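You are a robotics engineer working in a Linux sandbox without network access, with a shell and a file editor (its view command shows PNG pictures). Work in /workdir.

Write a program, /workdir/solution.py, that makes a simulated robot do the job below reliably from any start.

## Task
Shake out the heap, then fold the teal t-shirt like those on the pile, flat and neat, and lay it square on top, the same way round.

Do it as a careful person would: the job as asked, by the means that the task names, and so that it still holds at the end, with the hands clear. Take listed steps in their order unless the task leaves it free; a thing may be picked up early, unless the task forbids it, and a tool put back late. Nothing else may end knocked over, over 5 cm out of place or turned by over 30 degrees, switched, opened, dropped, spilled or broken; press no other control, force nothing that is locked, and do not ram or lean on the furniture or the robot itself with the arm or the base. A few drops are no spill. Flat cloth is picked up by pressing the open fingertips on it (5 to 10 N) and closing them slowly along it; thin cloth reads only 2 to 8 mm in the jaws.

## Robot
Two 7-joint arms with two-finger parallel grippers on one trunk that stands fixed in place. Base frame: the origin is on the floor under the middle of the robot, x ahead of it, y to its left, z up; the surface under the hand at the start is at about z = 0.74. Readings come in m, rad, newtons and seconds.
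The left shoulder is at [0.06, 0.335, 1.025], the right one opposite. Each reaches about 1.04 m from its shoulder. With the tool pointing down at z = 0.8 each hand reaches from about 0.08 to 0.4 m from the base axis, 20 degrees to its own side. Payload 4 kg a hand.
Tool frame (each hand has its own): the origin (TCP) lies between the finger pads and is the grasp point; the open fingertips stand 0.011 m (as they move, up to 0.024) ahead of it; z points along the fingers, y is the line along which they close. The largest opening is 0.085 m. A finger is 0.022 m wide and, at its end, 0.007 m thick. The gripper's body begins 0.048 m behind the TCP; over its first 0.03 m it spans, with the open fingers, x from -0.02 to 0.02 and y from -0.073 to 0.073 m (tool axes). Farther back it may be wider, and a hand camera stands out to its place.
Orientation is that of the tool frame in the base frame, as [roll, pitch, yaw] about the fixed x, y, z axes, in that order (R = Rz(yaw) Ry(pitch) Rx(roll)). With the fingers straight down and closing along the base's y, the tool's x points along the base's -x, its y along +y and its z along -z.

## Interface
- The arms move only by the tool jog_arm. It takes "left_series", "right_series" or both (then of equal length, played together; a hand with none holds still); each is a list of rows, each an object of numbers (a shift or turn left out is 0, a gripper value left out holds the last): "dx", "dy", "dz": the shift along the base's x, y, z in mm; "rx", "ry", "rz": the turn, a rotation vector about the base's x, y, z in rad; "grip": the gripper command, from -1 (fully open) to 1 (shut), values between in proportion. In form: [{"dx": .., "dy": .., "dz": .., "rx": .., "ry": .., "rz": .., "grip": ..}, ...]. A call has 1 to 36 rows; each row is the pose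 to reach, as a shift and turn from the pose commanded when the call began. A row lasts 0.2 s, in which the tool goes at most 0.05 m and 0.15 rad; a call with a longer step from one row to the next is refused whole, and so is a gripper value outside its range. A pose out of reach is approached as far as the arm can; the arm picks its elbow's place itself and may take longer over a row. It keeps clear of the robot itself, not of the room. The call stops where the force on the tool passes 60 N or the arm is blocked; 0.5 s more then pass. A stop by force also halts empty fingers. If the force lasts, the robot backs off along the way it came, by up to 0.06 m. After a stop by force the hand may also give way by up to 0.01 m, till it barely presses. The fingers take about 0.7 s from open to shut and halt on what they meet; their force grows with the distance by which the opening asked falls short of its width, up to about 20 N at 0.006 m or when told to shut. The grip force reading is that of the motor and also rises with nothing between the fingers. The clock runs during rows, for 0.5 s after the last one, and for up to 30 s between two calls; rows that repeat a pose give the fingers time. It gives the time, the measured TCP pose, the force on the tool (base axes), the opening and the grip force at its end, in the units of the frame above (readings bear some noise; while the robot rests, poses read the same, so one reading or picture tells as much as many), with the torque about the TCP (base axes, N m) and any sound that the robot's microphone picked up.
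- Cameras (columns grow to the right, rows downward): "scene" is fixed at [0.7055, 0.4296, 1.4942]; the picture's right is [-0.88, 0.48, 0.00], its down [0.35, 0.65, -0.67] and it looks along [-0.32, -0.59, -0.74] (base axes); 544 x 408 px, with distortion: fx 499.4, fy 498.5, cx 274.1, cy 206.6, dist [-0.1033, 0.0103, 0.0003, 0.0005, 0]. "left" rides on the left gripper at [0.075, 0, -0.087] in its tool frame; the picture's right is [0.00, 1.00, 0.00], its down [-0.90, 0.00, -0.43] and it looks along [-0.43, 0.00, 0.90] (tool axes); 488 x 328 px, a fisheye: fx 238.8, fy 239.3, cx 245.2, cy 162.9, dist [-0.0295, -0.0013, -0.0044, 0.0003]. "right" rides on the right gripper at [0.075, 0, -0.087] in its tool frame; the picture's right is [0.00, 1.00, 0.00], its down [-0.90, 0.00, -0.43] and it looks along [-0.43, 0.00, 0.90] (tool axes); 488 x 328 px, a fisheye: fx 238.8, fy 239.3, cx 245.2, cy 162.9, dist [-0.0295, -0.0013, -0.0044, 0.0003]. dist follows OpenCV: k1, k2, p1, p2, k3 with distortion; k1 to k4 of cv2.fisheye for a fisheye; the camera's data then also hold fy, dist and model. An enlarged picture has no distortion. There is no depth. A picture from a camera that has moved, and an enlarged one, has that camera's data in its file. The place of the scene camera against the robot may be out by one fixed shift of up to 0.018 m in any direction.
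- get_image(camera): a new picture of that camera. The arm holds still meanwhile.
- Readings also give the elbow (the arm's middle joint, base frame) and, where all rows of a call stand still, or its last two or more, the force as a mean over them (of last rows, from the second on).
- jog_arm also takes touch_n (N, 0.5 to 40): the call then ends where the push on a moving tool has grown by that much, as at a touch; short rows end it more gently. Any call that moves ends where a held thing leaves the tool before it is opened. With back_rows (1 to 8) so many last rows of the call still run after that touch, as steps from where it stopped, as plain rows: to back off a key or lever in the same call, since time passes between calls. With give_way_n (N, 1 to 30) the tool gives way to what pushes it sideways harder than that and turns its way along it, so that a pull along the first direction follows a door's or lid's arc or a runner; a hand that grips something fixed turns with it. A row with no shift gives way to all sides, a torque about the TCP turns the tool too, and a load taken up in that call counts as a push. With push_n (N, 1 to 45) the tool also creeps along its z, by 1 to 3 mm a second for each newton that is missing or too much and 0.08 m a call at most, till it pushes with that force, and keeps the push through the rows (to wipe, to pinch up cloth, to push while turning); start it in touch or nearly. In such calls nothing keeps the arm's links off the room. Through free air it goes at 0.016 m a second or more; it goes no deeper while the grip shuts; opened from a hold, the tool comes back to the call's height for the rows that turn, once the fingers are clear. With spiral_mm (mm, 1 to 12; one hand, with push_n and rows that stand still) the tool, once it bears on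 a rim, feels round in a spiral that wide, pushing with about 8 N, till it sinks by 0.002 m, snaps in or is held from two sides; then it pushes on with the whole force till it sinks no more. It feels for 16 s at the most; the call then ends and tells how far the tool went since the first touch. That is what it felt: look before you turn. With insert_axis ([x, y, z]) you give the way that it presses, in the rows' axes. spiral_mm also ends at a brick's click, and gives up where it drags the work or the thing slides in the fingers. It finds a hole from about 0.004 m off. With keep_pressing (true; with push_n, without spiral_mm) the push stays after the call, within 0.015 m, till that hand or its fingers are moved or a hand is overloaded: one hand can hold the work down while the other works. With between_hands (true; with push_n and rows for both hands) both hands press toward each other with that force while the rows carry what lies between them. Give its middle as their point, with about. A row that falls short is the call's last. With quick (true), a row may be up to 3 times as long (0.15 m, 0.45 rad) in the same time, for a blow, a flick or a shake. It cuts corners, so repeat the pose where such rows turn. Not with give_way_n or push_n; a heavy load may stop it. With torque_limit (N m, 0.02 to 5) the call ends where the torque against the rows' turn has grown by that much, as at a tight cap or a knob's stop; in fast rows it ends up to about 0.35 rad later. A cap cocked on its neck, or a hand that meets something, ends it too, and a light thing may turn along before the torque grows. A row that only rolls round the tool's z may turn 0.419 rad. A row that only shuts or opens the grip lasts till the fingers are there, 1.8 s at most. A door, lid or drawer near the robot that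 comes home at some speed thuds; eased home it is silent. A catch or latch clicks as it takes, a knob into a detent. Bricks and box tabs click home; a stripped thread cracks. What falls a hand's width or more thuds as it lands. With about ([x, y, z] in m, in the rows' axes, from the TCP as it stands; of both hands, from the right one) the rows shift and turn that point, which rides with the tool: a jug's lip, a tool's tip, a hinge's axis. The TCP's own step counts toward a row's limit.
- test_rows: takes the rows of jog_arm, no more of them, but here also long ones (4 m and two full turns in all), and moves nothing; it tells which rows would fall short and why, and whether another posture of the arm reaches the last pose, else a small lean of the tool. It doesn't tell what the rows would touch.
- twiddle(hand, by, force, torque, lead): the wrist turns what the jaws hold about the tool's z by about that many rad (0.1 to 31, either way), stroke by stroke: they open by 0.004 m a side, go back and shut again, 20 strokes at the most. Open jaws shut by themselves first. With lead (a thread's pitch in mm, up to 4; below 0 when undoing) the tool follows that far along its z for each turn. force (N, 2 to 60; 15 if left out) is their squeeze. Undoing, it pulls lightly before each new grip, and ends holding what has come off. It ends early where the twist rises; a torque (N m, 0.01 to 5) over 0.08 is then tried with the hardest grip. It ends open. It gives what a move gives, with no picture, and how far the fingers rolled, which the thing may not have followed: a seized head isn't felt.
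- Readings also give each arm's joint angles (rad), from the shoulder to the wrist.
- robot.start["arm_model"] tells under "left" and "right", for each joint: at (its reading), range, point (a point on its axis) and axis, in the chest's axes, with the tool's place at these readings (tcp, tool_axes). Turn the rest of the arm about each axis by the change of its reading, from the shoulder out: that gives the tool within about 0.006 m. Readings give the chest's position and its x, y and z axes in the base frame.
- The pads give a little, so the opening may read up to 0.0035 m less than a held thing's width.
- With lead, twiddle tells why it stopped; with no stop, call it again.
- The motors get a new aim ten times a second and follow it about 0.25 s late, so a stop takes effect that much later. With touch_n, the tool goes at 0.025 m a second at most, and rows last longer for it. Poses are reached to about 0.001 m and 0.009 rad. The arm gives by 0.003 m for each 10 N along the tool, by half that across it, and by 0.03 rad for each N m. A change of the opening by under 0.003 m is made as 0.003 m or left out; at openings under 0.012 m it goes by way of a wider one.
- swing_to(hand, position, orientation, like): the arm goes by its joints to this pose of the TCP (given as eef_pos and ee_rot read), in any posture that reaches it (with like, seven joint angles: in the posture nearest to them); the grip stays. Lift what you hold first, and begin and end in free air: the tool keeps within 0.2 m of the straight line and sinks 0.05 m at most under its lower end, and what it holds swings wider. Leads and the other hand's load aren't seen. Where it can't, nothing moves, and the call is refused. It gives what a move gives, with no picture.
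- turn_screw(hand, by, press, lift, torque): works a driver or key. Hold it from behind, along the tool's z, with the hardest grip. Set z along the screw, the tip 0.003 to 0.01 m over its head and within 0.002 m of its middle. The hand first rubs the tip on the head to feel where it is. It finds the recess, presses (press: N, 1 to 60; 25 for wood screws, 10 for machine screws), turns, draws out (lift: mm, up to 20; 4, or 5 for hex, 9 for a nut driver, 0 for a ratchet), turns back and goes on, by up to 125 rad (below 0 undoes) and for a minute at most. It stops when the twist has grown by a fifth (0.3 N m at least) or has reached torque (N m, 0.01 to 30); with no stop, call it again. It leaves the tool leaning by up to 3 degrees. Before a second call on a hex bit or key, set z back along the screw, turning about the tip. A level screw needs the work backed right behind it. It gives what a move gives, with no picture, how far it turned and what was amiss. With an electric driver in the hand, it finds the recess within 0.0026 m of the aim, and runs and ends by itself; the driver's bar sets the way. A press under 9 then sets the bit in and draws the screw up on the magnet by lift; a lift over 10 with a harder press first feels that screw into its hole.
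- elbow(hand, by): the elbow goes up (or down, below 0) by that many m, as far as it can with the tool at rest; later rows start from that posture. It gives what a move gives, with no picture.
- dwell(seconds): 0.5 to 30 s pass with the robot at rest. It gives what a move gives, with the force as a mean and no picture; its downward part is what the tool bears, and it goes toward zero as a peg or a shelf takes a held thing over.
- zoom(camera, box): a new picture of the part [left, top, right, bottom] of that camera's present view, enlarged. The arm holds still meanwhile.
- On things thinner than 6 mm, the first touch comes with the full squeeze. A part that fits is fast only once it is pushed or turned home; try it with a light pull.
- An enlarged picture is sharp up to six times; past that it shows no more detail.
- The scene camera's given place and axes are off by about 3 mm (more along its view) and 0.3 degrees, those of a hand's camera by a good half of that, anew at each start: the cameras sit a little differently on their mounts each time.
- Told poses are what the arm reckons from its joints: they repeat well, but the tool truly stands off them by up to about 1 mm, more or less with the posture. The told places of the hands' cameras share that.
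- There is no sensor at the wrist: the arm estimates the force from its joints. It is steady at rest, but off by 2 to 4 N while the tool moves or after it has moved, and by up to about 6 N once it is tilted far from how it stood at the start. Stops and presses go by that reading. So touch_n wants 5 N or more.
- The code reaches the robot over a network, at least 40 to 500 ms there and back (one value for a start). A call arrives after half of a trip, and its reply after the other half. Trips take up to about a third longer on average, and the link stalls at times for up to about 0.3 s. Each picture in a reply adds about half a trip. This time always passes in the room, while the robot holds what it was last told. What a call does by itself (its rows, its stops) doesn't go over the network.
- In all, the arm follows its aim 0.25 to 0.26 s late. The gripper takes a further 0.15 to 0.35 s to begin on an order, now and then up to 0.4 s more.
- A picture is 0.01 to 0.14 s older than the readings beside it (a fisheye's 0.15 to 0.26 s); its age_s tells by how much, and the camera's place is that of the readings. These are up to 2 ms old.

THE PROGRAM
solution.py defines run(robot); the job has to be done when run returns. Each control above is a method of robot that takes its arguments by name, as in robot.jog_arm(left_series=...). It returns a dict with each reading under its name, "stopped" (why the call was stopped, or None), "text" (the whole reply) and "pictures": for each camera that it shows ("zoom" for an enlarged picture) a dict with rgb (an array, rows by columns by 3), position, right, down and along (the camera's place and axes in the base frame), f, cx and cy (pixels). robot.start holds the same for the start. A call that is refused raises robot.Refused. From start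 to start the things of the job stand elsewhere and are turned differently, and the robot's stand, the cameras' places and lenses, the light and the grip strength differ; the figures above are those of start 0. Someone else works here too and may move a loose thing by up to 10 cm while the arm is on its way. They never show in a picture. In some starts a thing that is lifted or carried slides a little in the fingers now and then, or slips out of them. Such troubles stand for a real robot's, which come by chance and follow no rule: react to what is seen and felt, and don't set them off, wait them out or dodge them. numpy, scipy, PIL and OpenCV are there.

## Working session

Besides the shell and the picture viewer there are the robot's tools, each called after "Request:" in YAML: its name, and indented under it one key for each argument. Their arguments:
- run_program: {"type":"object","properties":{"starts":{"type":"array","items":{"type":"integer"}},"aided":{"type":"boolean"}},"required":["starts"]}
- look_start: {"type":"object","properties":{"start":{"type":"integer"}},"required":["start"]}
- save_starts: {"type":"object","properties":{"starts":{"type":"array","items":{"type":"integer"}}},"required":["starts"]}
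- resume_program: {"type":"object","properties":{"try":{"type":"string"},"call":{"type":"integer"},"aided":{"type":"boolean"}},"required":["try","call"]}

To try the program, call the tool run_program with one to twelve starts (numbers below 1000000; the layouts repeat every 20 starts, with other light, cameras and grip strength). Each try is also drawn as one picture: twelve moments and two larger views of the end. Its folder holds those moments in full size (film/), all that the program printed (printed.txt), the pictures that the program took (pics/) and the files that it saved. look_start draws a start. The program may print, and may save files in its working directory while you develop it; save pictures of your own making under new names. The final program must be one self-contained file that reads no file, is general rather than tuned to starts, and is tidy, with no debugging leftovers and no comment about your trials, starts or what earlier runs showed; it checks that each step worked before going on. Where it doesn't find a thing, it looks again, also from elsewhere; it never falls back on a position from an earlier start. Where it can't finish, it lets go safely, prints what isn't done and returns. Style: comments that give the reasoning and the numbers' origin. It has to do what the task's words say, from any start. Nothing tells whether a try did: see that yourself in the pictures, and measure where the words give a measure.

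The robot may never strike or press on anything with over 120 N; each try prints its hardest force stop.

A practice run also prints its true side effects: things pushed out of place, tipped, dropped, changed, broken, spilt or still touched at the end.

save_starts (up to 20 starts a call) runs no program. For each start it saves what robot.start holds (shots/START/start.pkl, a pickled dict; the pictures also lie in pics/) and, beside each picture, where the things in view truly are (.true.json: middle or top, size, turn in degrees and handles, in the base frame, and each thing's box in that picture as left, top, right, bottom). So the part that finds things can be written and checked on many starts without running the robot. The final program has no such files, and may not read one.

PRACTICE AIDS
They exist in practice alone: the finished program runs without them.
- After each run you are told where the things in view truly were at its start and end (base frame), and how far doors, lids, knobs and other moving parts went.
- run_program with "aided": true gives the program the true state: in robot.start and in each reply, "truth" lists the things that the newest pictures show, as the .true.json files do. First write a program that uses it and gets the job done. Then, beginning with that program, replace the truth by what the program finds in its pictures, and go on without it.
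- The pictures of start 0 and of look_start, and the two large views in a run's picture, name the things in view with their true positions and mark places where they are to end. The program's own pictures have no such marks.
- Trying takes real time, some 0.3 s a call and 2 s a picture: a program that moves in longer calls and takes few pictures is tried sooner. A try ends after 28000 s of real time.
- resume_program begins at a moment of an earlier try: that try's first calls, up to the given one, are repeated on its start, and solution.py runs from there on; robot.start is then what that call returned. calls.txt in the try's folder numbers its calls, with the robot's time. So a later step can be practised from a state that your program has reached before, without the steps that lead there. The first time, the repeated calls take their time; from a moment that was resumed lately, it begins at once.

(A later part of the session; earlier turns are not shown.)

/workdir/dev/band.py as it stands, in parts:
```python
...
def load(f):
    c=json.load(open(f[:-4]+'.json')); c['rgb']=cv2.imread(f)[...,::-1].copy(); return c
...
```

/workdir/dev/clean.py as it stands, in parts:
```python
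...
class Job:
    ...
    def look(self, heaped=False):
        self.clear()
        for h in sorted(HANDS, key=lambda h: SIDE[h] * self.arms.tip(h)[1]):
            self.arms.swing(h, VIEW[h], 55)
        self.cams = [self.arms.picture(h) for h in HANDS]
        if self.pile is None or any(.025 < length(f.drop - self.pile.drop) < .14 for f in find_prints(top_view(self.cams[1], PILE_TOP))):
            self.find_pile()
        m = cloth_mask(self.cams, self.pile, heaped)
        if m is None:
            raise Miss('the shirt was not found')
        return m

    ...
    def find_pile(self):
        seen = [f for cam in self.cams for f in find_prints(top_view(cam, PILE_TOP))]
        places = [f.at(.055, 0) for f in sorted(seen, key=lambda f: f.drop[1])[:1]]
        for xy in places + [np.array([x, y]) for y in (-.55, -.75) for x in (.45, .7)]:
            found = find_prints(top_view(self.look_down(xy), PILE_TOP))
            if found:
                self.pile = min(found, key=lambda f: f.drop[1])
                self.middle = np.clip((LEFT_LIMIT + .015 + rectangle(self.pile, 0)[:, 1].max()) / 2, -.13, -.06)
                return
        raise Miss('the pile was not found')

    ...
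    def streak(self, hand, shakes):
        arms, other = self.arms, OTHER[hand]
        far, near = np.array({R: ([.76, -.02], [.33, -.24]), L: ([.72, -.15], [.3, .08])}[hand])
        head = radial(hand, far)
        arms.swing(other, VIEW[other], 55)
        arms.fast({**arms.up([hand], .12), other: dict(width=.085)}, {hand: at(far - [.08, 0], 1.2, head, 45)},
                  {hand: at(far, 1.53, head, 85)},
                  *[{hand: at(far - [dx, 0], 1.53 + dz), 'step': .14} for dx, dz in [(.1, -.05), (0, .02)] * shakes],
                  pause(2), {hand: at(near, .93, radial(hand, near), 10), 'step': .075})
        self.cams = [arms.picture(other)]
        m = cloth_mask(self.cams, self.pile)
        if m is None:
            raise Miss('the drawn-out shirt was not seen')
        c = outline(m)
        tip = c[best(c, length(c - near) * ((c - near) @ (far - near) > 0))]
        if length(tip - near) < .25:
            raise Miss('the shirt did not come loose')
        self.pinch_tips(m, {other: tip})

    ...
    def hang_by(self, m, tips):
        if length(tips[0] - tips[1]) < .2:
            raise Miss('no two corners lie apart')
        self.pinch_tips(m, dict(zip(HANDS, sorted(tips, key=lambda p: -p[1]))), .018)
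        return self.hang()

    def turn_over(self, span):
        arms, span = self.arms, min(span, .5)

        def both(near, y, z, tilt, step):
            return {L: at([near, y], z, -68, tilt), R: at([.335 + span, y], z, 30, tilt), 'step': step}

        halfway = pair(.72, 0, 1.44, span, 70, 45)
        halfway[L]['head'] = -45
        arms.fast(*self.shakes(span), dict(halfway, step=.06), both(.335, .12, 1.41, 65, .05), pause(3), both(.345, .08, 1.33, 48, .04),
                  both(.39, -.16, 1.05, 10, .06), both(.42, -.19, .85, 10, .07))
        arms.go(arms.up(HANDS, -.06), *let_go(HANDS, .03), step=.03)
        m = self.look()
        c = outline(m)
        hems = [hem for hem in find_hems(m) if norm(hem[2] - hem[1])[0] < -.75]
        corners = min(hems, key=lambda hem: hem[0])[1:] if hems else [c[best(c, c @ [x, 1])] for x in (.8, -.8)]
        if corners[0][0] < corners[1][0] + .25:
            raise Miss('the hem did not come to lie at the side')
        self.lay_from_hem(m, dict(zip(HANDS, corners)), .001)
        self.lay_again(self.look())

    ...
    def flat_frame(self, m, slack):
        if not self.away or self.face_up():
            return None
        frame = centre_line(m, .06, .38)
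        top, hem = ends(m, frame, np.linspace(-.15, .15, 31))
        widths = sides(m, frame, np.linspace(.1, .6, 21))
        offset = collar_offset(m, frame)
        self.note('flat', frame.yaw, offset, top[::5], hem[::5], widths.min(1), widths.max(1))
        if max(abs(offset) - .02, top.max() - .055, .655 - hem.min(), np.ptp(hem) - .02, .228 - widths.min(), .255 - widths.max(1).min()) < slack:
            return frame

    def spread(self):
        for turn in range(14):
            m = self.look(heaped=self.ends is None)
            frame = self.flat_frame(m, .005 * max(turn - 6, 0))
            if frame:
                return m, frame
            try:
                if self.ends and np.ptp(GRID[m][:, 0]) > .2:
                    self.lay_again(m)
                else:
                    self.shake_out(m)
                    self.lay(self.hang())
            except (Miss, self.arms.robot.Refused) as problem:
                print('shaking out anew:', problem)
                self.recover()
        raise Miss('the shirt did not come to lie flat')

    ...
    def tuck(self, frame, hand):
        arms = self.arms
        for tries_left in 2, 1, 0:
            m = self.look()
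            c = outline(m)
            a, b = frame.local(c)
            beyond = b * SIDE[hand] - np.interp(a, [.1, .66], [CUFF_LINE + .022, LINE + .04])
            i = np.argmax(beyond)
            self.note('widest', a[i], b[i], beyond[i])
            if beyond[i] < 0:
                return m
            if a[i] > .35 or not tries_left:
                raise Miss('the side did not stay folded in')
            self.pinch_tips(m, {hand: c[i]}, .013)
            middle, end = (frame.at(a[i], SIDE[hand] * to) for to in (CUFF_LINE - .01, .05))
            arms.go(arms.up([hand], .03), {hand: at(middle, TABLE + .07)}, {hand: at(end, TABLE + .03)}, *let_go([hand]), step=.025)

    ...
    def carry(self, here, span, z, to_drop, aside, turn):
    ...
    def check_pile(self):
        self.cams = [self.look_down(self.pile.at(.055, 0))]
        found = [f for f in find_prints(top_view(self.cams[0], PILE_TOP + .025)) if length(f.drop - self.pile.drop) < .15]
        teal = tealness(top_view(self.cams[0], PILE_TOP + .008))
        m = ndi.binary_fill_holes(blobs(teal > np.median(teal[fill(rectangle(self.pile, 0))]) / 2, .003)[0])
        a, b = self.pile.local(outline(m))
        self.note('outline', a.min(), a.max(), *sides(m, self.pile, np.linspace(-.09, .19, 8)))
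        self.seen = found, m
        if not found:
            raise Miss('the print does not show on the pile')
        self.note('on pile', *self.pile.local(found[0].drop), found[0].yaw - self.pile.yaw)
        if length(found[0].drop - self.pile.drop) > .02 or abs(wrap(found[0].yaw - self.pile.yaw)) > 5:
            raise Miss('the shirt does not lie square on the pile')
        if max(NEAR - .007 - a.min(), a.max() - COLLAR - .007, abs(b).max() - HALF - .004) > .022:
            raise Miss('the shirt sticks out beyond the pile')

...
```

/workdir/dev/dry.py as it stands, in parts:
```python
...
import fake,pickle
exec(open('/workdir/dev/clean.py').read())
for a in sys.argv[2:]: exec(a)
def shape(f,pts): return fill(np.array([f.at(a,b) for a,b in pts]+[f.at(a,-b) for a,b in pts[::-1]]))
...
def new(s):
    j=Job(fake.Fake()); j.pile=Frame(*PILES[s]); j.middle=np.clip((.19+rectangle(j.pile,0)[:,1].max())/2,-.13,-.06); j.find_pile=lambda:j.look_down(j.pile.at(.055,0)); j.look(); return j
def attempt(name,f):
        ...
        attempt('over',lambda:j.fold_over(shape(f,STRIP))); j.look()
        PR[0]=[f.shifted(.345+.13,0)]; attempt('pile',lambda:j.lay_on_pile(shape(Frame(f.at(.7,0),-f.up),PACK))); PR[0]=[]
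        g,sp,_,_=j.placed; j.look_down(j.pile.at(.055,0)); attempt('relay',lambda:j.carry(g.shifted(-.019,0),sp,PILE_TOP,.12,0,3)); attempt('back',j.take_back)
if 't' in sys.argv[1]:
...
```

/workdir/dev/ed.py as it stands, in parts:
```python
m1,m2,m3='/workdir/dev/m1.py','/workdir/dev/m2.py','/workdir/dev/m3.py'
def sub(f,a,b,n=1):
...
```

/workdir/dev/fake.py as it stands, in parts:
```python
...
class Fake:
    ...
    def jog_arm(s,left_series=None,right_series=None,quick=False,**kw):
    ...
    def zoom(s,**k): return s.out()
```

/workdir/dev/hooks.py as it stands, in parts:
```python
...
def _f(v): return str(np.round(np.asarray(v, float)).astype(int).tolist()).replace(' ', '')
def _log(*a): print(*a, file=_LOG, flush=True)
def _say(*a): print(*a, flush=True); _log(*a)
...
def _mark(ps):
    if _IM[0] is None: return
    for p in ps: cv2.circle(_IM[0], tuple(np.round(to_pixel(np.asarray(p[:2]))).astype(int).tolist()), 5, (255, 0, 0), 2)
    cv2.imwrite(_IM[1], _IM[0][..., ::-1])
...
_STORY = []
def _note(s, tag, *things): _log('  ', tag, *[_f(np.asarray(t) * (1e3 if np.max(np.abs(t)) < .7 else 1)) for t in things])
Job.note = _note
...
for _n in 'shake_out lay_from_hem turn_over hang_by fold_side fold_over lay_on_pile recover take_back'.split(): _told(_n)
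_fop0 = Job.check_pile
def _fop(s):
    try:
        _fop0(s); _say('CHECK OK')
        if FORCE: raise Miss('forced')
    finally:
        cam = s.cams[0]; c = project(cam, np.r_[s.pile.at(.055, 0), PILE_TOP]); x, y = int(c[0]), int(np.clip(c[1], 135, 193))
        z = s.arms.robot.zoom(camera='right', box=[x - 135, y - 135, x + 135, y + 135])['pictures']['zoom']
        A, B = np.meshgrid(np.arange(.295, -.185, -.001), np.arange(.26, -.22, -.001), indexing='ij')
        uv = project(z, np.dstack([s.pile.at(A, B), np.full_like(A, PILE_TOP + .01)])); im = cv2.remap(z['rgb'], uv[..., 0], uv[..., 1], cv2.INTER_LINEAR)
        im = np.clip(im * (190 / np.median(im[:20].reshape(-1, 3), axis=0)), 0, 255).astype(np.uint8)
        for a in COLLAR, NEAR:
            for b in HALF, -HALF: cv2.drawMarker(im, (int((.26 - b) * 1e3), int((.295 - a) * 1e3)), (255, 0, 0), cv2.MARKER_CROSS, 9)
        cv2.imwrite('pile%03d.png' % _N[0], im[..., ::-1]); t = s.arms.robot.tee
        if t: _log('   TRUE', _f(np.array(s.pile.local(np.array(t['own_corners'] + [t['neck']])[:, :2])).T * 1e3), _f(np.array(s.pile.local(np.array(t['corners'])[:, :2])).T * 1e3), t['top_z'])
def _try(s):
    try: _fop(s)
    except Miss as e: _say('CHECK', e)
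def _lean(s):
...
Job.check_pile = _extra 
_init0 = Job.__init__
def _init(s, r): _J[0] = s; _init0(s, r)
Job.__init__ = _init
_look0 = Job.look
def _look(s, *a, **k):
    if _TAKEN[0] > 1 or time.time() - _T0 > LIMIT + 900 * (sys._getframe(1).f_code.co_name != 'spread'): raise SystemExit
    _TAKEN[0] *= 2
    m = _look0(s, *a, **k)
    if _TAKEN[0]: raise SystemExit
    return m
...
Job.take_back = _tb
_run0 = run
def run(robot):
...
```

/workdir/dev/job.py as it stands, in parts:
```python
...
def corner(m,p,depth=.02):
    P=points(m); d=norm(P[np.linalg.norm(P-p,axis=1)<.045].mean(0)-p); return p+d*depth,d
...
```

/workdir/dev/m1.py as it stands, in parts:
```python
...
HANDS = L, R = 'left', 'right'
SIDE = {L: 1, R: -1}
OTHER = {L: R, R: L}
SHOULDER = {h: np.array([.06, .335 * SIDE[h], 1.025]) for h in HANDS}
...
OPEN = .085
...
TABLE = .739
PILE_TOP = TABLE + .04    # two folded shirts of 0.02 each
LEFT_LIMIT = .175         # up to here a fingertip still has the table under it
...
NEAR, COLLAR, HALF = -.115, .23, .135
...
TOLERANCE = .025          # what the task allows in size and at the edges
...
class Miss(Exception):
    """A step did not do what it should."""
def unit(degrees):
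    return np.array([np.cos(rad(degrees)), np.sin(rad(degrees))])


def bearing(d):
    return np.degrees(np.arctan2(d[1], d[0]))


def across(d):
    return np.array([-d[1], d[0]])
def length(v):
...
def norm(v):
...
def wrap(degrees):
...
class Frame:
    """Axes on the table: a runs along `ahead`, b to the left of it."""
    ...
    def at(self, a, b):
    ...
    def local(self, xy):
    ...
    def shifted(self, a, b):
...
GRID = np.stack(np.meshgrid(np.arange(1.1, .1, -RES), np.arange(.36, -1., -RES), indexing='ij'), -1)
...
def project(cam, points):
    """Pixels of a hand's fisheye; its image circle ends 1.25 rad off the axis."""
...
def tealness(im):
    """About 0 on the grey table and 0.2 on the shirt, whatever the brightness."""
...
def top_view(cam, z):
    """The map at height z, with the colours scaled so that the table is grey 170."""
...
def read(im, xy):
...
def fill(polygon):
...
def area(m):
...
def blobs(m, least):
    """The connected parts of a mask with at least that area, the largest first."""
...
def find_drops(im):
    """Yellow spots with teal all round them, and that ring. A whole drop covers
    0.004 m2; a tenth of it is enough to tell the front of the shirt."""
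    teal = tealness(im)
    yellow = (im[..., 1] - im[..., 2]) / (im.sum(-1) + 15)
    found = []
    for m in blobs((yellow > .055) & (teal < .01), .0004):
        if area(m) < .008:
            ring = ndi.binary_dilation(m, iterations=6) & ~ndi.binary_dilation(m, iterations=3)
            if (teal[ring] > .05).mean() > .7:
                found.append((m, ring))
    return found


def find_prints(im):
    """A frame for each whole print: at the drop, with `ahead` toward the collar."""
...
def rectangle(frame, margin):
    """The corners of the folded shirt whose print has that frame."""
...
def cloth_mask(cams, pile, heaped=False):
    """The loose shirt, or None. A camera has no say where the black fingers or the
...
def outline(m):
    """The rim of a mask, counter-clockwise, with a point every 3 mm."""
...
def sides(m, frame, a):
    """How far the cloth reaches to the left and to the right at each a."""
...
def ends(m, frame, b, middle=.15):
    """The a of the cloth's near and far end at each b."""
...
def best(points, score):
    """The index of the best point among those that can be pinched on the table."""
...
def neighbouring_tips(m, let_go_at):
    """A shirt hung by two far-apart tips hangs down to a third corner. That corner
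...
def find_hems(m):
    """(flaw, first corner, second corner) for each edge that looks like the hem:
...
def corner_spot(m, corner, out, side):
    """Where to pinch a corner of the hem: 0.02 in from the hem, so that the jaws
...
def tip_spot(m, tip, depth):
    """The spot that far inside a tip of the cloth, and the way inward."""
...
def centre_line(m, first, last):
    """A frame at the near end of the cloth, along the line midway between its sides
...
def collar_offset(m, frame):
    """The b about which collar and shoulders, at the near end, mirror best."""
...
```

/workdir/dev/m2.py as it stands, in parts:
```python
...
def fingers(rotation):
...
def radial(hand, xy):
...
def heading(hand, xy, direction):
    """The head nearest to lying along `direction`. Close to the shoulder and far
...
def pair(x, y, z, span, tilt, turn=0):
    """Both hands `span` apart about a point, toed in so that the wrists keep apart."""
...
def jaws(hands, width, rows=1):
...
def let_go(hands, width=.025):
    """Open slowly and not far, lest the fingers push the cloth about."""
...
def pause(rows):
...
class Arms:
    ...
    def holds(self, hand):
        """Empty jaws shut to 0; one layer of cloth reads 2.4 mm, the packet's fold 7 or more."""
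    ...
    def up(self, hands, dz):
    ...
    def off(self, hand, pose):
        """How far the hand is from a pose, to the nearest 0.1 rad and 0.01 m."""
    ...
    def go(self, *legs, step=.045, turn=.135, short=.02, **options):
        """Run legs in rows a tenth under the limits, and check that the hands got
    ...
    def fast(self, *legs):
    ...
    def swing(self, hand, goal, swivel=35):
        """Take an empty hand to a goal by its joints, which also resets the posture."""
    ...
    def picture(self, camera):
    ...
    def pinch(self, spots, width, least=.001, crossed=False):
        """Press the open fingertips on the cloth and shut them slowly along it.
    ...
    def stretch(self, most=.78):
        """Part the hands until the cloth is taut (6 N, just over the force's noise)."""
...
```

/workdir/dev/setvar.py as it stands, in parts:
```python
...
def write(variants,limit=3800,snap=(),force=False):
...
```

```bash
cd /workdir && python3 - <<'E'
import pickle,glob,collections
c=collections.Counter()
for f in glob.glob('shots/*/start.pkl'):
    s=pickle.load(open(f,'rb'))
    for k,p in s['pictures'].items(): c[(k,p.get('model'),p['rgb'].shape,round(p['f'],-1))]+=1
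print(c)
E
sed -i 's/0.004 m2; a tenth of it is enough/0.005 m2; a tenth of it is enough/' dev/m1.py
cat > dev/m3.py <<'E'
# ---------------------------------------------------------------- the job

# From here each hand's camera sees the whole table, and the arms hide none of it.
VIEW = {L: at([.35, .14], 1.35, 0, 27), R: at([.35, -.18], 1.35, 0, 27)}

# The fold lines, from the shirt's middle at the hem and at the shoulders. The ends
# of the packet widen by some 0.02 a side while it hangs, the shoulders most, so
# both lie inside HALF.
HEM_LINE, SHOULDER_LINE = .133, .126
# The cross fold, from the collar's tips: half the shirt. Its roll stands out by a
# further 0.02, which makes the packet as long as those on the pile.
CROSS_LINE = .338


class Job:
    def __init__(self, robot):
        self.arms = Arms(robot)
        self.cams = []
        self.pile = None        # the frame of the print on the pile
        self.middle = None      # y of the free lane between the pile and the table's left edge
        self.let_go_at = None   # where the hands last laid the shirt down; None for a heap
        self.span = None        # how far apart they held it
        self.hem_far = False    # whether that was by its hem, at the far side
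        self.on_pile = False

    def clear(self):
        """Lift the hands off the cloth and open them, so that the cameras see past the fingers."""
        arms = self.arms
        arms.fast({h: at(arms.tip(h), max(arms.tip(h)[2], TABLE + .14)) for h in HANDS}, jaws(HANDS, OPEN))

    def look(self, heaped=False):
        """The shirt's mask from both hands. A pile that someone has moved is found anew."""
        self.clear()
        # The hand that has reached over to the other's side leaves first.
        for h in sorted(HANDS, key=lambda h: SIDE[h] * self.arms.tip(h)[1]):
            self.arms.swing(h, VIEW[h], 55)
        self.cams = [self.arms.picture(h) for h in HANDS]
        prints = find_prints(top_view(self.cams[1], PILE_TOP))
        if self.pile is None or any(.025 < length(f.origin - self.pile.origin) < .14 for f in prints):
            self.find_pile()
        m = cloth_mask(self.cams, self.pile, heaped)
        if m is None:
            raise Miss('the shirt was not found')
        return m

    def look_down(self, xy):
        """A picture from straight above xy, where an error in height does least harm.
        The camera sits 0.04 ahead of the fingertips when they tilt by 22."""
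        self.arms.swing(R, at(xy - [.04, 0], 1.2, 0, 22), 45)
        return self.arms.picture(R)

    def find_pile(self):
        """Look closely at the rightmost print in sight, else search the table's right part."""
        seen = [f for cam in self.cams for f in find_prints(top_view(cam, PILE_TOP))]
        places = [f.at((NEAR + COLLAR) / 2, 0) for f in sorted(seen, key=lambda f: f.origin[1])[:1]]
        for xy in places + [np.array([x, y]) for y in (-.55, -.75) for x in (.45, .7)]:
            found = find_prints(top_view(self.look_down(xy), PILE_TOP))
            if found:
                self.pile = min(found, key=lambda f: f.origin[1])
                # The sleeves need 0.3 on either side, and both arms must reach the lane's far end.
                self.middle = np.clip((LEFT_LIMIT + .015 + rectangle(self.pile, 0)[:, 1].max()) / 2, -.13, -.06)
                return
        raise Miss('the pile was not found')

    def face_up(self):
        return any(length(GRID[drop].mean(0) - self.pile.origin) > .15
                   for cam in self.cams for drop, _ in find_drops(top_view(cam, TABLE + .006)))

    # ---- shaking out

    def pinch_tips(self, m, tips, depth=.02):
        spots = {}
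        for h, tip in tips.items():
            xy, inward = tip_spot(m, tip, depth)
            spots[h] = dict(at(xy, TABLE, heading(h, xy, inward), 0), deeper=np.r_[.02 * inward, 0])
        self.arms.pinch(spots, .04)

    def draw_out(self, hand, shakes):
        """Shake the shirt from one hand, 0.8 above the table, and lay it in a streak.
        The end that hung lowest is a corner of the shirt: the other hand takes it."""
        arms, other = self.arms, OTHER[hand]
        far, near = np.array({R: ([.76, -.02], [.33, -.24]), L: ([.72, -.15], [.3, .08])}[hand])
        head = radial(hand, far)
        shake = [{hand: at(far - [dx, 0], 1.53 + dz), 'step': .14} for dx, dz in [(.1, -.05), (0, .02)]]
        arms.swing(other, VIEW[other], 55)
        arms.fast({**arms.up([hand], .12), other: dict(width=OPEN)},
                  {hand: at(far - [.08, 0], 1.2, head, 45)}, {hand: at(far, 1.53, head, 85)},
                  *shake * shakes, pause(2), {hand: at(near, .93, radial(hand, near), 10), 'step': .075})
        self.cams = [arms.picture(other)]
        m = cloth_mask(self.cams, self.pile)
        if m is None:
            raise Miss('the drawn-out shirt was not seen')
        c = outline(m)
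        tip = c[best(c, length(c - near) * ((c - near) @ (far - near) > 0))]
        if length(tip - near) < .25:
            raise Miss('the shirt did not come loose')
        self.pinch_tips(m, {other: tip})

    def shake_out(self, m):
        """The first grip is just anywhere on the heap; drawing out twice leaves each
        hand with a corner."""
        arms, c = self.arms, outline(m)
        tip = c[best(c, length(c - GRID[m].mean(0)))]
        hand = R if tip[1] < 0 else L
        self.pinch_tips(m, {hand: tip}, .025)
        self.draw_out(hand, 2)
        arms.fast(*let_go([hand], .06), arms.up([hand], .1))
        self.draw_out(OTHER[hand], 1)

    # ---- spreading

    def hang(self, turn=0):
        """Lift what both hands hold by the shirt's length, 0.7, and stretch it.
        Gives the span, eased by 8 mm so that the shaking doesn't tear it loose."""
        arms, y = self.arms, self.middle
        span = min(arms.span() - .02, .55)
        arms.fast(arms.up(HANDS, .1), pair(.72, y, 1.15, min(span, .45), 45, turn / 2), pair(.8, y, 1.45, span, 78))
        return arms.stretch() - .008

    def hang_by(self, m, tips):
        if length(tips[0] - tips[1]) < .2:
            raise Miss('no two corners lie apart')
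        self.pinch_tips(m, dict(zip(HANDS, sorted(tips, key=lambda p: -p[1]))), .018)
        return self.hang()

    def shakes(self, span):
        return [dict(pair(.8 + dx, self.middle, 1.45 + dz, span, 78), step=.14)
                for dx, dz in [(-.06, .03), (.05, -.03), (-.06, .03), (.03, 0)]]

    def laid(self, span, hem_far):
        self.let_go_at, self.span, self.hem_far = [self.arms.tip(h)[:2] for h in HANDS], span, hem_far

    def lay(self, span):
        """Shake, set the lower end down far out and lay the shirt toward the robot,
        going back as much as down so that it neither drags nor piles up. A wide
        hold is narrowed at the end to fit the lane."""
        arms, y = self.arms, self.middle
        x = .94 - max(span - .45, 0) / 6
        arms.fast(*self.shakes(span), dict(pair(x, y, 1.43, span, 88), step=.04), pause(3),
                  dict(pair(x - .05, y, 1.34, span, 80), step=.045),
                  dict(pair(.34, y, .86, min(span, .6), 10), step=.06))
        arms.go(pair(.27, y, TABLE + .02, min(span, .46), 0), *let_go(HANDS, .03), step=.03)
        self.laid(span, False)

    def lay_away(self, span):
        """Held by the hem: set the collar down at the near edge and lay the shirt away
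        from the robot. Close to the trunk the hands point inward to find room."""
        arms, y = self.arms, self.middle

        def both(x, z, tilt, inward, step):
            return dict({h: at([x, y + SIDE[h] * span / 2], z, -inward * SIDE[h], tilt) for h in HANDS}, step=step)

        arms.fast(*self.shakes(span), both(.4, 1.44, 72, 58, .065),
                  dict(both(.28, 1.435, 72, 64, .03), rows=7), pause(4))
        arms.fast(both(.34, 1.37, 70, 60, .03), both(.62, 1.1, 50, 42, .055), both(.89, TABLE + .07, 40, 8, .055))
        arms.go(both(.95, TABLE + .012, 40, 8, .03), *let_go(HANDS, .03))
        self.laid(span, True)

    def lay_from_hem(self, m, corners, least=.003):
        """Take both layers (over 3 mm) at the hem's corners. The taut span tells
        whether it really is the hem, which is 0.46 wide."""
        side = norm(corners[L] - corners[R])
        out = across(side) * np.sign(across(side) @ (corners[L] - GRID[m].mean(0)))
        spots = {h: corner_spot(m, corners[h], out, SIDE[h] * side) for h in HANDS}
        self.arms.pinch({h: at(xy, TABLE, heading(h, xy, out), 0) for h, xy in spots.items()}, .04, least)
        span = self.hang(wrap(bearing(side) - 90))
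        (self.lay_away if .41 < span < .5 else self.lay)(span)

    def turn_over(self, span):
        """The arms can't cross, so the half turn is made as two quarter turns: the
        shirt, held by its shoulders, is laid crosswise with its hem to the left,
        and is then taken by the hem."""
        arms, span = self.arms, min(span, .5)

        def both(x, y, z, tilt, step):
            return {L: at([x, y], z, -68, tilt), R: at([.335 + span, y], z, 30, tilt), 'step': step}

        halfway = pair(.72, 0, 1.44, span, 70, 45)
        halfway[L]['head'] = -45
        arms.fast(*self.shakes(span), dict(halfway, step=.06), both(.335, .12, 1.41, 65, .05), pause(3),
                  both(.345, .08, 1.33, 48, .04), both(.39, -.16, 1.05, 10, .06), both(.42, -.19, .85, 10, .07))
        arms.go(arms.up(HANDS, -.06), *let_go(HANDS, .03), step=.03)
        m = self.look()
        c = outline(m)
        hems = [hem for hem in find_hems(m) if norm(hem[2] - hem[1])[0] < -.75]
        corners = min(hems, key=lambda hem: hem[0])[1:] if hems else [c[best(c, c @ [x, 1])] for x in (.8, -.8)]
        if corners[0][0] < corners[1][0] + .25:
            raise Miss('the hem did not come to lie at the side')
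        # Laid crosswise the hem is seldom even, so one layer will do, and the shirt is laid once more.
        self.lay_from_hem(m, dict(zip(HANDS, corners)), .001)
        self.lay_again(self.look())

    def lay_again(self, m):
        """One step nearer to flat. The end that hung free always lies smoother than
        the one that was held, so the shirt is taken by that end."""
        c = outline(m)
        hems = [hem for hem in find_hems(m) if norm(hem[2] - hem[1])[1] > .75]
        near, far = ([c[best(c, c @ [x, y])] for y in (1, -1)] for x in (-1.2, .85))
        if self.face_up() and (hems or self.hem_far):
            self.turn_over(self.hang_by(m, near))
        elif self.hem_far:
            self.lay(self.hang_by(m, near))
        elif hems:
            self.lay_from_hem(m, dict(zip((R, L), min(hems, key=lambda hem: hem[0])[1:])))
        elif self.span < .5 and np.ptp(c[:, 0]) > .52 and length(far[0] - far[1]) > .22:
            self.lay(self.hang_by(m, far))
        else:
            self.lay(self.hang_by(m, neighbouring_tips(m, self.let_go_at)))

    def flat_frame(self, m, slack):
        """The shirt's frame if it lies face down with its whole outline, else None."""
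        if not self.hem_far or self.face_up():
            return None
        frame = centre_line(m, .06, .38)
        top, hem = ends(m, frame, np.linspace(-.15, .15, 31))
        widths = sides(m, frame, np.linspace(.1, .6, 21))
        flaws = (abs(collar_offset(m, frame)) - .02,    # collar off the middle
                 top.max() - .055,                      # a shoulder turned under (they slope by 0.04)
                 .655 - hem.min(), np.ptp(hem) - .02,   # too short, or the hem uneven
                 .228 - widths.min(),                   # a side turned under
                 .255 - widths.max(1).min())            # a sleeve hidden
        self.note('flat', frame.yaw, collar_offset(m, frame), top[::5], hem[::5], widths.min(1), widths.max(1))
        return frame if max(flaws) < slack else None

    def spread(self):
        """From any state to flat; gives the mask and the frame. That takes up to about
        seven turns, after which small flaws are let pass more and more."""
        for turn in range(14):
            try:
                m = self.look(heaped=self.let_go_at is None)
                frame = self.flat_frame(m, .005 * max(turn - 6, 0))
                if frame:
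                    return m, frame
                if self.let_go_at and np.ptp(GRID[m][:, 0]) > .2:
                    self.lay_again(m)
                else:
                    self.shake_out(m)
                    self.lay(self.hang())
            except (Miss, self.arms.robot.Refused) as problem:
                print('shaking out anew:', problem)
                self.put_down()
        raise Miss('the shirt did not come to lie flat')

    # ---- folding

    def fold_side(self, m, frame, hand):
        """Fold in the side that `hand` is on. That hand takes the hem's corner, and the
        other reaches across, behind it, for the sleeve. Gives the new mask."""
        arms, other, out = self.arms, OTHER[hand], SIDE[hand] * frame.left
        c = outline(m)
        a, b = frame.local(c)
        b *= SIDE[hand]
        hem = corner_spot(m, c[best(c, a + b)], frame.ahead, out)
        # The sleeve's outermost point toward the shoulder; the armpit is at a = 0.28.
        sleeve = tip_spot(m, c[best(c, b - .35 * a - (a > .28))], .018)[0]
        tilt = {L: 45, R: 15}[other]
        spots = {hand: at(hem, TABLE, radial(hand, hem), 20), other: at(sleeve, TABLE, 80 * SIDE[hand], tilt)}
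        arms.pinch(spots, .036, crossed=True)
        flap = {hand: (hem - frame.origin) @ out - HEM_LINE, other: (sleeve - frame.origin) @ out - SHOULDER_LINE}
        taut = {hand: .004 * frame.ahead, other: -.004 * frame.ahead}
        self.note('flap', flap[hand], flap[other])

        def arc(inward, up):
            return {h: at(s['tip'][:2] - inward * flap[h] * out + taut[h], TABLE + .012 + up * flap[h],
                          tilt=None if h == hand else tilt + 8 * inward) for h, s in spots.items()}

        # In flap widths: a gable inside the half circle, so the body is never pulled
        # along, ending short of 2 by what the roll of the fold takes up.
        arms.go(arc(.05, .2), arc(.85, .95), arc(1.15, .85), arc(1.85, .15), arc(1.9, .03), *let_go(HANDS), step=.02)
        return self.tuck(frame, hand)

    def tuck(self, frame, hand):
        """Check a folded side, and fold in what the sleeve has left outside."""
        arms = self.arms
        for tries_left in 2, 1, 0:
            m = self.look()
            c = outline(m)
            a, b = frame.local(c)
            beyond = b * SIDE[hand] - np.interp(a, [.1, .66], [SHOULDER_LINE + .015, HEM_LINE + .04])
            i = np.argmax(beyond)
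            self.note('widest', a[i], b[i], beyond[i])
            if beyond[i] < 0:
                return m
            if a[i] > .35 or not tries_left:
                raise Miss('the side did not stay folded in')
            self.pinch_tips(m, {hand: c[i]}, .013)
            middle, end = (frame.at(a[i], SIDE[hand] * to) for to in (SHOULDER_LINE - .01, .05))
            arms.go(arms.up([hand], .03), {hand: at(middle, TABLE + .07)}, {hand: at(end, TABLE + .03)},
                    *let_go([hand]), step=.025)

    def fold_over(self, m):
        """Take the strip by its shoulders and lay them on the hem."""
        arms, frame = self.arms, centre_line(m, .04, .6)
        widths = sides(m, frame, np.linspace(.1, .62, 11))
        self.note('strip', frame.yaw, collar_offset(m, frame), *widths)
        if widths.min() < .08 or abs(collar_offset(m, frame)) > .02:
            raise Miss('the sides were not folded in evenly')
        # 0.025 in from the sides, where the flaps are pinched too, but outside the
        # collar and with room for both grippers (0.073 each way).
        b = [1, -1] * np.clip(widths[:, 0] - .025, .09, .115)
        a = min(ends(m, frame, b)[0].max() + .018, .05)
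        arms.pinch({h: at(frame.at(a, b[i]), TABLE + .001, -15 * SIDE[h], 0) for i, h in enumerate(HANDS)}, .036, .003)

        def arc(part, z, tilt):
            return {h: at(frame.at(a + 2 * part * (CROSS_LINE - a), b[i] + .002 * SIDE[h]), TABLE + z, tilt=tilt)
                    for i, h in enumerate(HANDS)}

        # Again a gable, lower than the 0.3 that the shoulders could rise.
        arms.go(arc(.03, .04, None), arc(.42, .26, 10), arc(.6, .24, 10), step=.035)
        arms.go(arc(.95, .055, 20), arc(1, .028, 15), *let_go(HANDS), step=.028)

    # ---- stacking

    def take_packet(self, m):
        """Pinch the packet's fold, which holds all layers together (over 5.5 mm), 0.014
        in from its edge and 0.043 from its ends. Gives the frame midway between the
        hands, their span (4 mm over, to keep the fold straight) and the way to the drop."""
        frame = centre_line(m, .1, .26)
        widths = sides(m, frame, np.linspace(.04, .24, 6))
        if abs(widths.sum(0).mean() - 2 * HALF) > TOLERANCE + .015:
            raise Miss('the packet is not as wide as those on the pile')
        b = [1, -1] * (sides(m, frame, .05) - .043)
        spots = frame.at(ends(m, frame, b)[0] + .014, b)
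        grip = Frame(spots.mean(0), -across(norm(spots[0] - spots[1])))
        drops = [grip.local(f.origin)[0] for cam in self.cams for f in find_prints(top_view(cam, TABLE + .03))
                 if length(f.origin - grip.at(-NEAR, 0)) < .06]
        self.note('packet', frame.yaw, grip.yaw, drops, *widths)
        self.find_pile()
        # The jaws close across the fold. The left hand leans the way it will have to reach.
        self.arms.pinch({h: at(xy, TABLE + .002, grip.yaw - 90, tilt) for h, xy, tilt in zip(HANDS, spots, (25, -10))},
                        .056, .0055)
        return grip, length(spots[0] - spots[1]) + .004, np.mean(drops or [-NEAR])

    def lay_on_pile(self, grip, span, to_drop):
        """Hang the packet over the pile's collar end and lay it toward the robot."""
        arms, size = self.arms, to_drop + COLLAR - .012
        # The packet slides back by 0.018 as it is laid, and its roll is thicker than the
        # pile's, so it aims 0.027 on. The left hand's lean pushes it right by a degree.
        goal = Frame(self.pile.at(.027 - to_drop, 0), unit(self.pile.yaw + 1))

        def hands(left, right, yaw, head, tilt):
            # The left arm may straighten almost fully; the right hand rolls to keep its jaws across the fold.
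            way = radial(R, right)
            return {L: at(left, left[2], head, tilt), R: at(right, right[2], way, 0, yaw - 90 - way), 'far': .724}

        def level(f, a, z, head, tilt):
            return hands(np.r_[f.at(a, span / 2), z], np.r_[f.at(a, -span / 2), z], f.yaw, head, tilt)

        # The left fingertips reach 1.052. For a pile beyond that the packet hangs askew,
        # its lower end swung outward, and is turned so that it still unrolls square.
        for skew in range(18):
            cos, sin = unit(skew)
            along = unit(goal.yaw + skew - 90)
            left = np.r_[goal.at(size + .012, span / 2) - size * sin * along, PILE_TOP + .018 + size * cos]
            if length(left - SHOULDER[L]) < 1.052:
                break
        right, lower = left + span * np.r_[cos * along, sin], np.r_[.025 * across(along), .055]
        self.note('start', size, float(skew))
        arms.go(level(grip, .005, TABLE + .04, grip.yaw - 90, 25),
                level(grip, .1, PILE_TOP + size + .03, -75, 45), step=.03)
        self.on_pile = True
        arms.go(hands(left, right, goal.yaw + skew, radial(L, left), 70), pause(5), step=.03, short=.03)
        arms.go(hands(left - lower, right - lower, goal.yaw + skew, radial(L, left), 70),
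                level(goal, .035, PILE_TOP + .05, -80, 45), level(goal, 0, PILE_TOP + .022, -85, 40),
                *let_go(HANDS), step=.025)
        self.clear()
        arms.swing(L, VIEW[L], 55)

    def check_pile(self, slack):
        """From above, the shirt's print must lie over the pile's, and the outline of both
        together must be the pile's within the task's tolerance."""
        self.cams = [self.look_down(self.pile.at((NEAR + COLLAR) / 2, 0))]
        prints = [f for f in find_prints(top_view(self.cams[0], PILE_TOP + .025))
                  if length(f.origin - self.pile.origin) < .15]
        teal = tealness(top_view(self.cams[0], PILE_TOP + .008))
        found = blobs(teal > np.median(teal[fill(rectangle(self.pile, 0))]) / 2, .003)
        if not prints or not found:
            raise Miss('the print does not show on the pile')
        a, b = self.pile.local(outline(found[0]))
        shift, turn = length(prints[0].origin - self.pile.origin), wrap(prints[0].yaw - self.pile.yaw)
        print('on the pile: %.3f by %.3f m, the print %.3f m and %.0f degrees off' % (np.ptp(a), np.ptp(b), shift, turn))
        self.note('outline', a.min(), a.max(), *sides(found[0], self.pile, np.linspace(-.09, .19, 8)))
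        self.note('on pile', *self.pile.local(prints[0].origin), turn)
        if len(found) > 1 and area(found[1]) > .01:
            raise Miss('the shirt lies beside the pile')
        if shift > TOLERANCE + slack or abs(turn) > 6:
            raise Miss('the shirt does not lie square on the pile')
        # The thick fold is above the map's plane and looks 4 mm too far out; the sides
        # droop below it and look 3 mm too far in.
        excess = NEAR - .004 - a.min(), a.max() - COLLAR, abs(b).max() + .003 - HALF, np.ptp(b) - 2 * HALF
        if max(excess) > TOLERANCE + slack:
            raise Miss('the shirt sticks out beyond the pile')

    # ---- when something has gone wrong

    def take_back(self):
        """Lift the shirt off the pile, wherever on it the fingers get cloth."""
        arms = self.arms
        self.clear()
        arms.swing(L, VIEW[L], 55)
        self.on_pile = False
        for a, b in (.12, .05), (-.06, 0), (.12, -.08):
            xy = self.pile.at(a, b)
            try:
                arms.pinch({R: at(xy, PILE_TOP + .003, radial(R, xy), 0)}, .04)
            except Miss:
                arms.fast(arms.up([R], .1))
                continue
            arms.go({R: at(self.pile.at(.15, 0), PILE_TOP + .55, 0, 45)})
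            return self.put_down()

    def put_down(self):
        """Let go without dropping: what hangs from a hand is first lowered into the lane."""
        arms = self.arms
        arms.held.clear()
        self.let_go_at, self.hem_far = None, False
        for h in HANDS:
            if arms.holds(h) and arms.tip(h)[2] > TABLE + .1:
                arms.fast(jaws([OTHER[h]], OPEN, 4))
                arms.swing(OTHER[h], VIEW[OTHER[h]], 55)
                arms.fast({h: at([.55, -.06], max(arms.tip(h)[2], 1.05), -25 * SIDE[h], 30)},
                          {h: at([.5, -.06], TABLE + .14, tilt=10)})
                break
        arms.fast(jaws(HANDS, .04, 4))
        self.clear()

    def note(self, *things): pass


def run(robot):
    job = Job(robot)
    # An outline that is nothing like a shirt can leave a measure with no points to go by.
    trouble = Miss, robot.Refused, ValueError, IndexError
    for attempt in range(4):
        try:
            if job.on_pile:
                job.take_back()
            m, frame = job.spread()
            for hand in R, L:
                m = job.fold_side(m, frame, hand)
            job.fold_over(m)
            job.lay_on_pile(*job.take_packet(job.look()))
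            # Once two attempts are spent, a fold isn't undone for what is within the measure's error.
            job.check_pile(.004 * max(attempt - 1, 0))
            print('done: the shirt lies folded on the pile')
            return
        except trouble as problem:
            print('attempt %d: %s' % (attempt + 1, problem))
        try:
            job.put_down()
        except trouble as problem:
            print('while letting go:', problem)
        # An attempt takes 400 to 900 s; one begun later than this might be cut off.
        if job.arms.last['clock'] > 1600:
            break
    print('not done: the shirt does not lie neatly folded on the pile')
    robot.jog_arm(**{h + '_series': [dict(grip=-1)] * 4 + [dict(dz=40)] for h in HANDS})
E
cat > dev/mk.sh <<'E'
cd /workdir; cat dev/m1.py dev/m2.py dev/m3.py > dev/clean.py
python3 - <<'P'
s=open('dev/clean.py').read().replace("\n    def note(self, *things): pass\n","")
open('dev/final.py','w').write(''.join(l for l in s.splitlines(True) if 'self.note(' not in l))
P
if [ "$1" = final ]; then cp dev/final.py solution.py; else cat dev/clean.py dev/hooks.py dev/variants.py > solution.py; fi
E
sh dev/mk.sh; awk 'length>120{print FILENAME": "FNR": "length}' dev/final.py; python3 -m pyflakes dev/final.py 2>&1 | head; wc -l dev/final.py
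```

```text
Counter({('right', 'fisheye', (328, 488, 3), 240.0): 62, ('left', 'fisheye', (328, 488, 3), 240.0): 62, ('scene', 'radial', (408, 544, 3), 500.0): 59, ('scene', 'radial', (408, 544, 3), 470.0): 3})
dev/final.py: 976: 121
python3.13: No module named pyflakes
1048 dev/final.py
```

```bash
cd /workdir && cat dev/ed.py && python3 - <<'E'
import re
p='/workdir/dev/m3.py'; s=open(p).read()
def sub(a,b):
    global s
    assert s.count(a)==1,(s.count(a),a); s=s.replace(a,b)
sub('''        m = cloth_mask(self.cams, self.pile, heaped)
        if m is None:
            raise Miss('the shirt was not found')
        return m
''','''        m = cloth_mask(self.cams, self.pile, heaped)
        for xy in (.5, -.4), (.75, -.15):
            if m is None:
                self.cams = [self.look_down(np.array(xy))]
                self.arms.swing(R, VIEW[R], 55)
                m = cloth_mask(self.cams, self.pile)
        if m is None:
            raise Miss('the shirt was not found')
        return m
''')
sub("""        The camera sits 0.04 ahead of the fingertips when they tilt by 22.\"\"\"""","""        At a tilt of 22 the camera looks down, from just ahead of the fingertips.\"\"\"""")
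sub('''        print('on the pile: %.3f by %.3f m, the print %.3f m and %.0f degrees off' % (np.ptp(a), np.ptp(b), shift, turn))
''','''        print(f'on the pile: {np.ptp(a):.3f} by {np.ptp(b):.3f} m, from {b.max():.3f} left to {-b.min():.3f} right, '
              f'the print {shift:.3f} m and {turn:.0f} degrees off')
''')
sub('''        for h in HANDS:
            if arms.holds(h) and arms.tip(h)[2] > TABLE + .1:
                arms.fast(jaws([OTHER[h]], OPEN, 4))
                arms.swing(OTHER[h], VIEW[OTHER[h]], 55)
                arms.fast({h: at([.55, -.06], max(arms.tip(h)[2], 1.05), -25 * SIDE[h], 30)},
                          {h: at([.5, -.06], TABLE + .14, tilt=10)})
                break
''','''        for h in [h for h in HANDS if arms.holds(h) and arms.tip(h)[2] > TABLE + .1][:1]:
            try:
                arms.fast(jaws([OTHER[h]], OPEN, 4))
                arms.swing(OTHER[h], VIEW[OTHER[h]], 55)
                arms.fast({h: at([.55, -.06], max(arms.tip(h)[2], 1.05), -25 * SIDE[h], 30)},
                          {h: at([.5, -.06], TABLE + .14, tilt=10)})
            except (Miss, arms.robot.Refused) as problem:
                print('lowering the shirt where it is:', problem)
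                arms.go({h: at(arms.tip(h), TABLE + .14, tilt=10)})
''')
sub('''    robot.jog_arm(**{h + '_series': [dict(grip=-1)] * 4 + [dict(dz=40)] for h in HANDS})
''','')
sub('''That takes up to about
        seven turns, after which small flaws are let pass more and more.''','''The longest way there,
        with a turn-over, has seven turns; after those, small flaws are let pass more and more.''')
sub('''# An attempt takes 400 to 900 s; one begun later than this might be cut off.''','''# An attempt with all its turns lasts 900 s, so this ends the job within some 40 minutes.''')
sub('''# Laid crosswise the hem is seldom even, so one layer will do, and the shirt is laid once more.''','''# The hem's two layers may lie apart here, so one will do, and the shirt is laid once more.''')
open(p,'w').write(s)
p='/workdir/dev/hooks.py'; s=open(p).read()
s=s.replace('to_pixel','to_cell').replace(' recover ',' put_down ').replace(' lay_on_pile ',' take_packet ')
a=s.index('_fop0 = Job.check_pile'); b=s.index('_init0 =')
s=s[:a]+'''_fop0 = Job.check_pile
def _fop(s, slack):
    try:
        _fop0(s, slack); _say('CHECK OK')
        if FORCE and not _FORCED: _FORCED.append(1); raise Miss('forced')
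    finally:
        cam = s.cams[0]; c = project(cam, np.r_[s.pile.at(.055, 0), PILE_TOP]); x, y = int(c[0]), int(np.clip(c[1], 135, 193))
        z = s.arms.robot.zoom(camera='right', box=[x - 135, y - 135, x + 135, y + 135])['pictures']['zoom']
        A, B = np.meshgrid(np.arange(.295, -.185, -.001), np.arange(.26, -.22, -.001), indexing='ij')
        d = np.dstack([s.pile.at(A, B), np.full_like(A, PILE_TOP + .01)]) - z['position']; X, Y, Z = (d @ np.asarray(z[k]) for k in ('right', 'down', 'along'))
        im = cv2.remap(z['rgb'], (z['f'] * X / Z + z['cx']).astype(np.float32), (z['f'] * Y / Z + z['cy']).astype(np.float32), cv2.INTER_LINEAR)
        im = np.clip(im * (190 / np.median(im[:20].reshape(-1, 3), axis=0)), 0, 255).astype(np.uint8)
        for a in COLLAR, NEAR:
            for b in HALF, -HALF: cv2.drawMarker(im, (int((.26 - b) * 1e3), int((.295 - a) * 1e3)), (255, 0, 0), cv2.MARKER_CROSS, 9)
        cv2.imwrite('pile%03d.png' % _N[0], im[..., ::-1]); t = s.arms.robot.tee
        if t: _log('   TRUE', _f(np.array(s.pile.local(np.array(t['own_corners'] + [t['neck']])[:, :2])).T * 1e3), _f(np.array(s.pile.local(np.array(t['corners'])[:, :2])).T * 1e3), t['top_z'])
Job.check_pile = _fop; _FORCED = []
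'''+s[b:]
a=s.index('_look0 = Job.look'); b=s.index('_run0 = run')
s=s[:a]+'''_look0 = Job.look
def _look(s, *a, **k):
    if time.time() - _T0 > LIMIT + 900 * (sys._getframe(1).f_code.co_name != 'spread'): raise SystemExit
    return _look0(s, *a, **k)
Job.look = _look
'''+s[b:]
s=s.replace("def _note(s, tag, *things): _log('  ', tag, *[_f(np.asarray(t) * (1e3 if np.max(np.abs(t)) < .7 else 1)) for t in things])","def _note(s, tag, *things): _log('  ', tag, *[_f(np.asarray(t) * (1e3 if np.max(np.abs(t), initial=0) < .7 else 1)) for t in things])")
open(p,'w').write(s)
p='/workdir/dev/dry.py'; s=open(p).read()
s=s.replace('j.away','j.hem_far').replace('f.up','f.ahead').replace('j.lay_on_pile(shape(Frame(f.at(.7,0),-f.ahead),PACK))','j.lay_on_pile(*j.take_packet(shape(Frame(f.at(.7,0),-f.ahead),PACK)))')
s=s.replace("g,sp,_,_=j.placed; j.look_down(j.pile.at(.055,0)); attempt('relay',lambda:j.carry(g.shifted(-.019,0),sp,PILE_TOP,.12,0,3)); ","j.look_down(j.pile.at(.055,0)); ").replace('.345+.13','.345+.133')
open(p,'w').write(s)
E
sh dev/mk.sh; cd /tmp/w && python3 /workdir/dev/dry.py uft 2>&1 | tail -70
```

```text
m1,m2,m3='/workdir/dev/m1.py','/workdir/dev/m2.py','/workdir/dev/m3.py'
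def sub(f,a,b,n=1):
    s=open(f).read(); assert s.count(a)>=1,(f,a); open(f,'w').write(s.replace(a,b) if n==0 else s.replace(a,b,n))
def between(f,a,b,new):
    s=open(f).read(); i=s.index(a); j=s.index(b,i); open(f,'w').write(s[:i]+new+s[j:])
  File "<string>", line 797, in turn_over
  File "<string>", line 806, in lay_again
  File "<string>", line 797, in turn_over
  File "<string>", line 806, in lay_again
  File "<string>", line 797, in turn_over
  File "<string>", line 806, in lay_again
  File "<string>", line 797, in turn_over
  File "<string>", line 806, in lay_again
  File "<string>", line 797, in turn_over
  File "<string>", line 806, in lay_again
  File "<string>", line 797, in turn_over
  File "<string>", line 806, in lay_again
  File "<string>", line 797, in turn_over
  File "<string>", line 806, in lay_again
  File "<string>", line 797, in turn_over
  File "<string>", line 806, in lay_again
  File "<string>", line 797, in turn_over
  File "<string>", line 806, in lay_again
  File "<string>", line 797, in turn_over
  File "<string>", line 806, in lay_again
  File "<string>", line 797, in turn_over
  File "<string>", line 806, in lay_again
  File "<string>", line 797, in turn_over
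  File "<string>", line 806, in lay_again
  File "<string>", line 797, in turn_over
  File "<string>", line 806, in lay_again
  File "<string>", line 797, in turn_over
  File "<string>", line 806, in lay_again
  File "<string>", line 797, in turn_over
  File "<string>", line 806, in lay_again
  File "<string>", line 797, in turn_over
  File "<string>", line 806, in lay_again
  File "<string>", line 797, in turn_over
  File "<string>", line 806, in lay_again
  File "<string>", line 797, in turn_over
  File "<string>", line 806, in lay_again
  File "<string>", line 797, in turn_over
  File "<string>", line 806, in lay_again
  File "<string>", line 797, in turn_over
  File "<string>", line 806, in lay_again
  File "<string>", line 796, in turn_over
  File "<string>", line 773, in lay_from_hem
  File "<string>", line 759, in lay_away
  File "<string>", line 549, in fast
  File "<string>", line 535, in go
  File "/workdir/dev/fake.py", line 30, in jog_arm
    if g<.06 or low<.8 or np.abs(Q1).max()>2 or max(abs(q[6]) for q in s.q.values())>2.7: print('   ',[f.name for f in traceback.extract_stack()[-6:-1] if f.name not in('go','fast','<module>')],'gap %.2f low %.2f q1'%(g,low),np.min(Q1,0).round(1),np.max(Q1,0).round(1),[q[6].round(1) for q in s.q.values()])
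                                                                                          ~~~~~^^^^^^^^^^^^^^^^^^^^^^^^^^^^^^^^^^^^^^^^^^^^^^^^^^^^^^^^^^^^^^^^^^^^^^^^^^^^^^^^^^^^^^^^^^^^^^^^^^^^^^^^^^^^^^^^^^^^^^^^^^^^^^^^^^^^^^^^^^^^^^^^^^^^^^^^^^^^^^^^^^^^^^^^^^^^^^^^^^^^^^^^^^^^^^^^^^^^^^^^^^^^^^^^^^^^
    return array2string(a, max_line_width, precision, suppress_small, ' ', "")
    return _array2string(a, options, separator, prefix)
    return f(self, *args, **kwargs)
    format_function = _get_format_function(data, **options)
    return formatdict['float']()
           ~~~~~~~~~~~~~~~~~~~^^
    'float': lambda: FloatingFormat(
                     ~~~~~~~~~~~~~~^
        data, precision, floatmode, suppress, sign, legacy=legacy),
        ^^^^^^^^^^^^^^^^^^^^^^^^^^^^^^^^^^^^^^^^^^^^^^^^^^^^^^^^^^
    self.fillFormat(data)
    ~~~~~~~~~~~~~~~^^^^^^
    max_val = np.max(abs_non_zero)
RecursionError: maximum recursion depth exceeded
```

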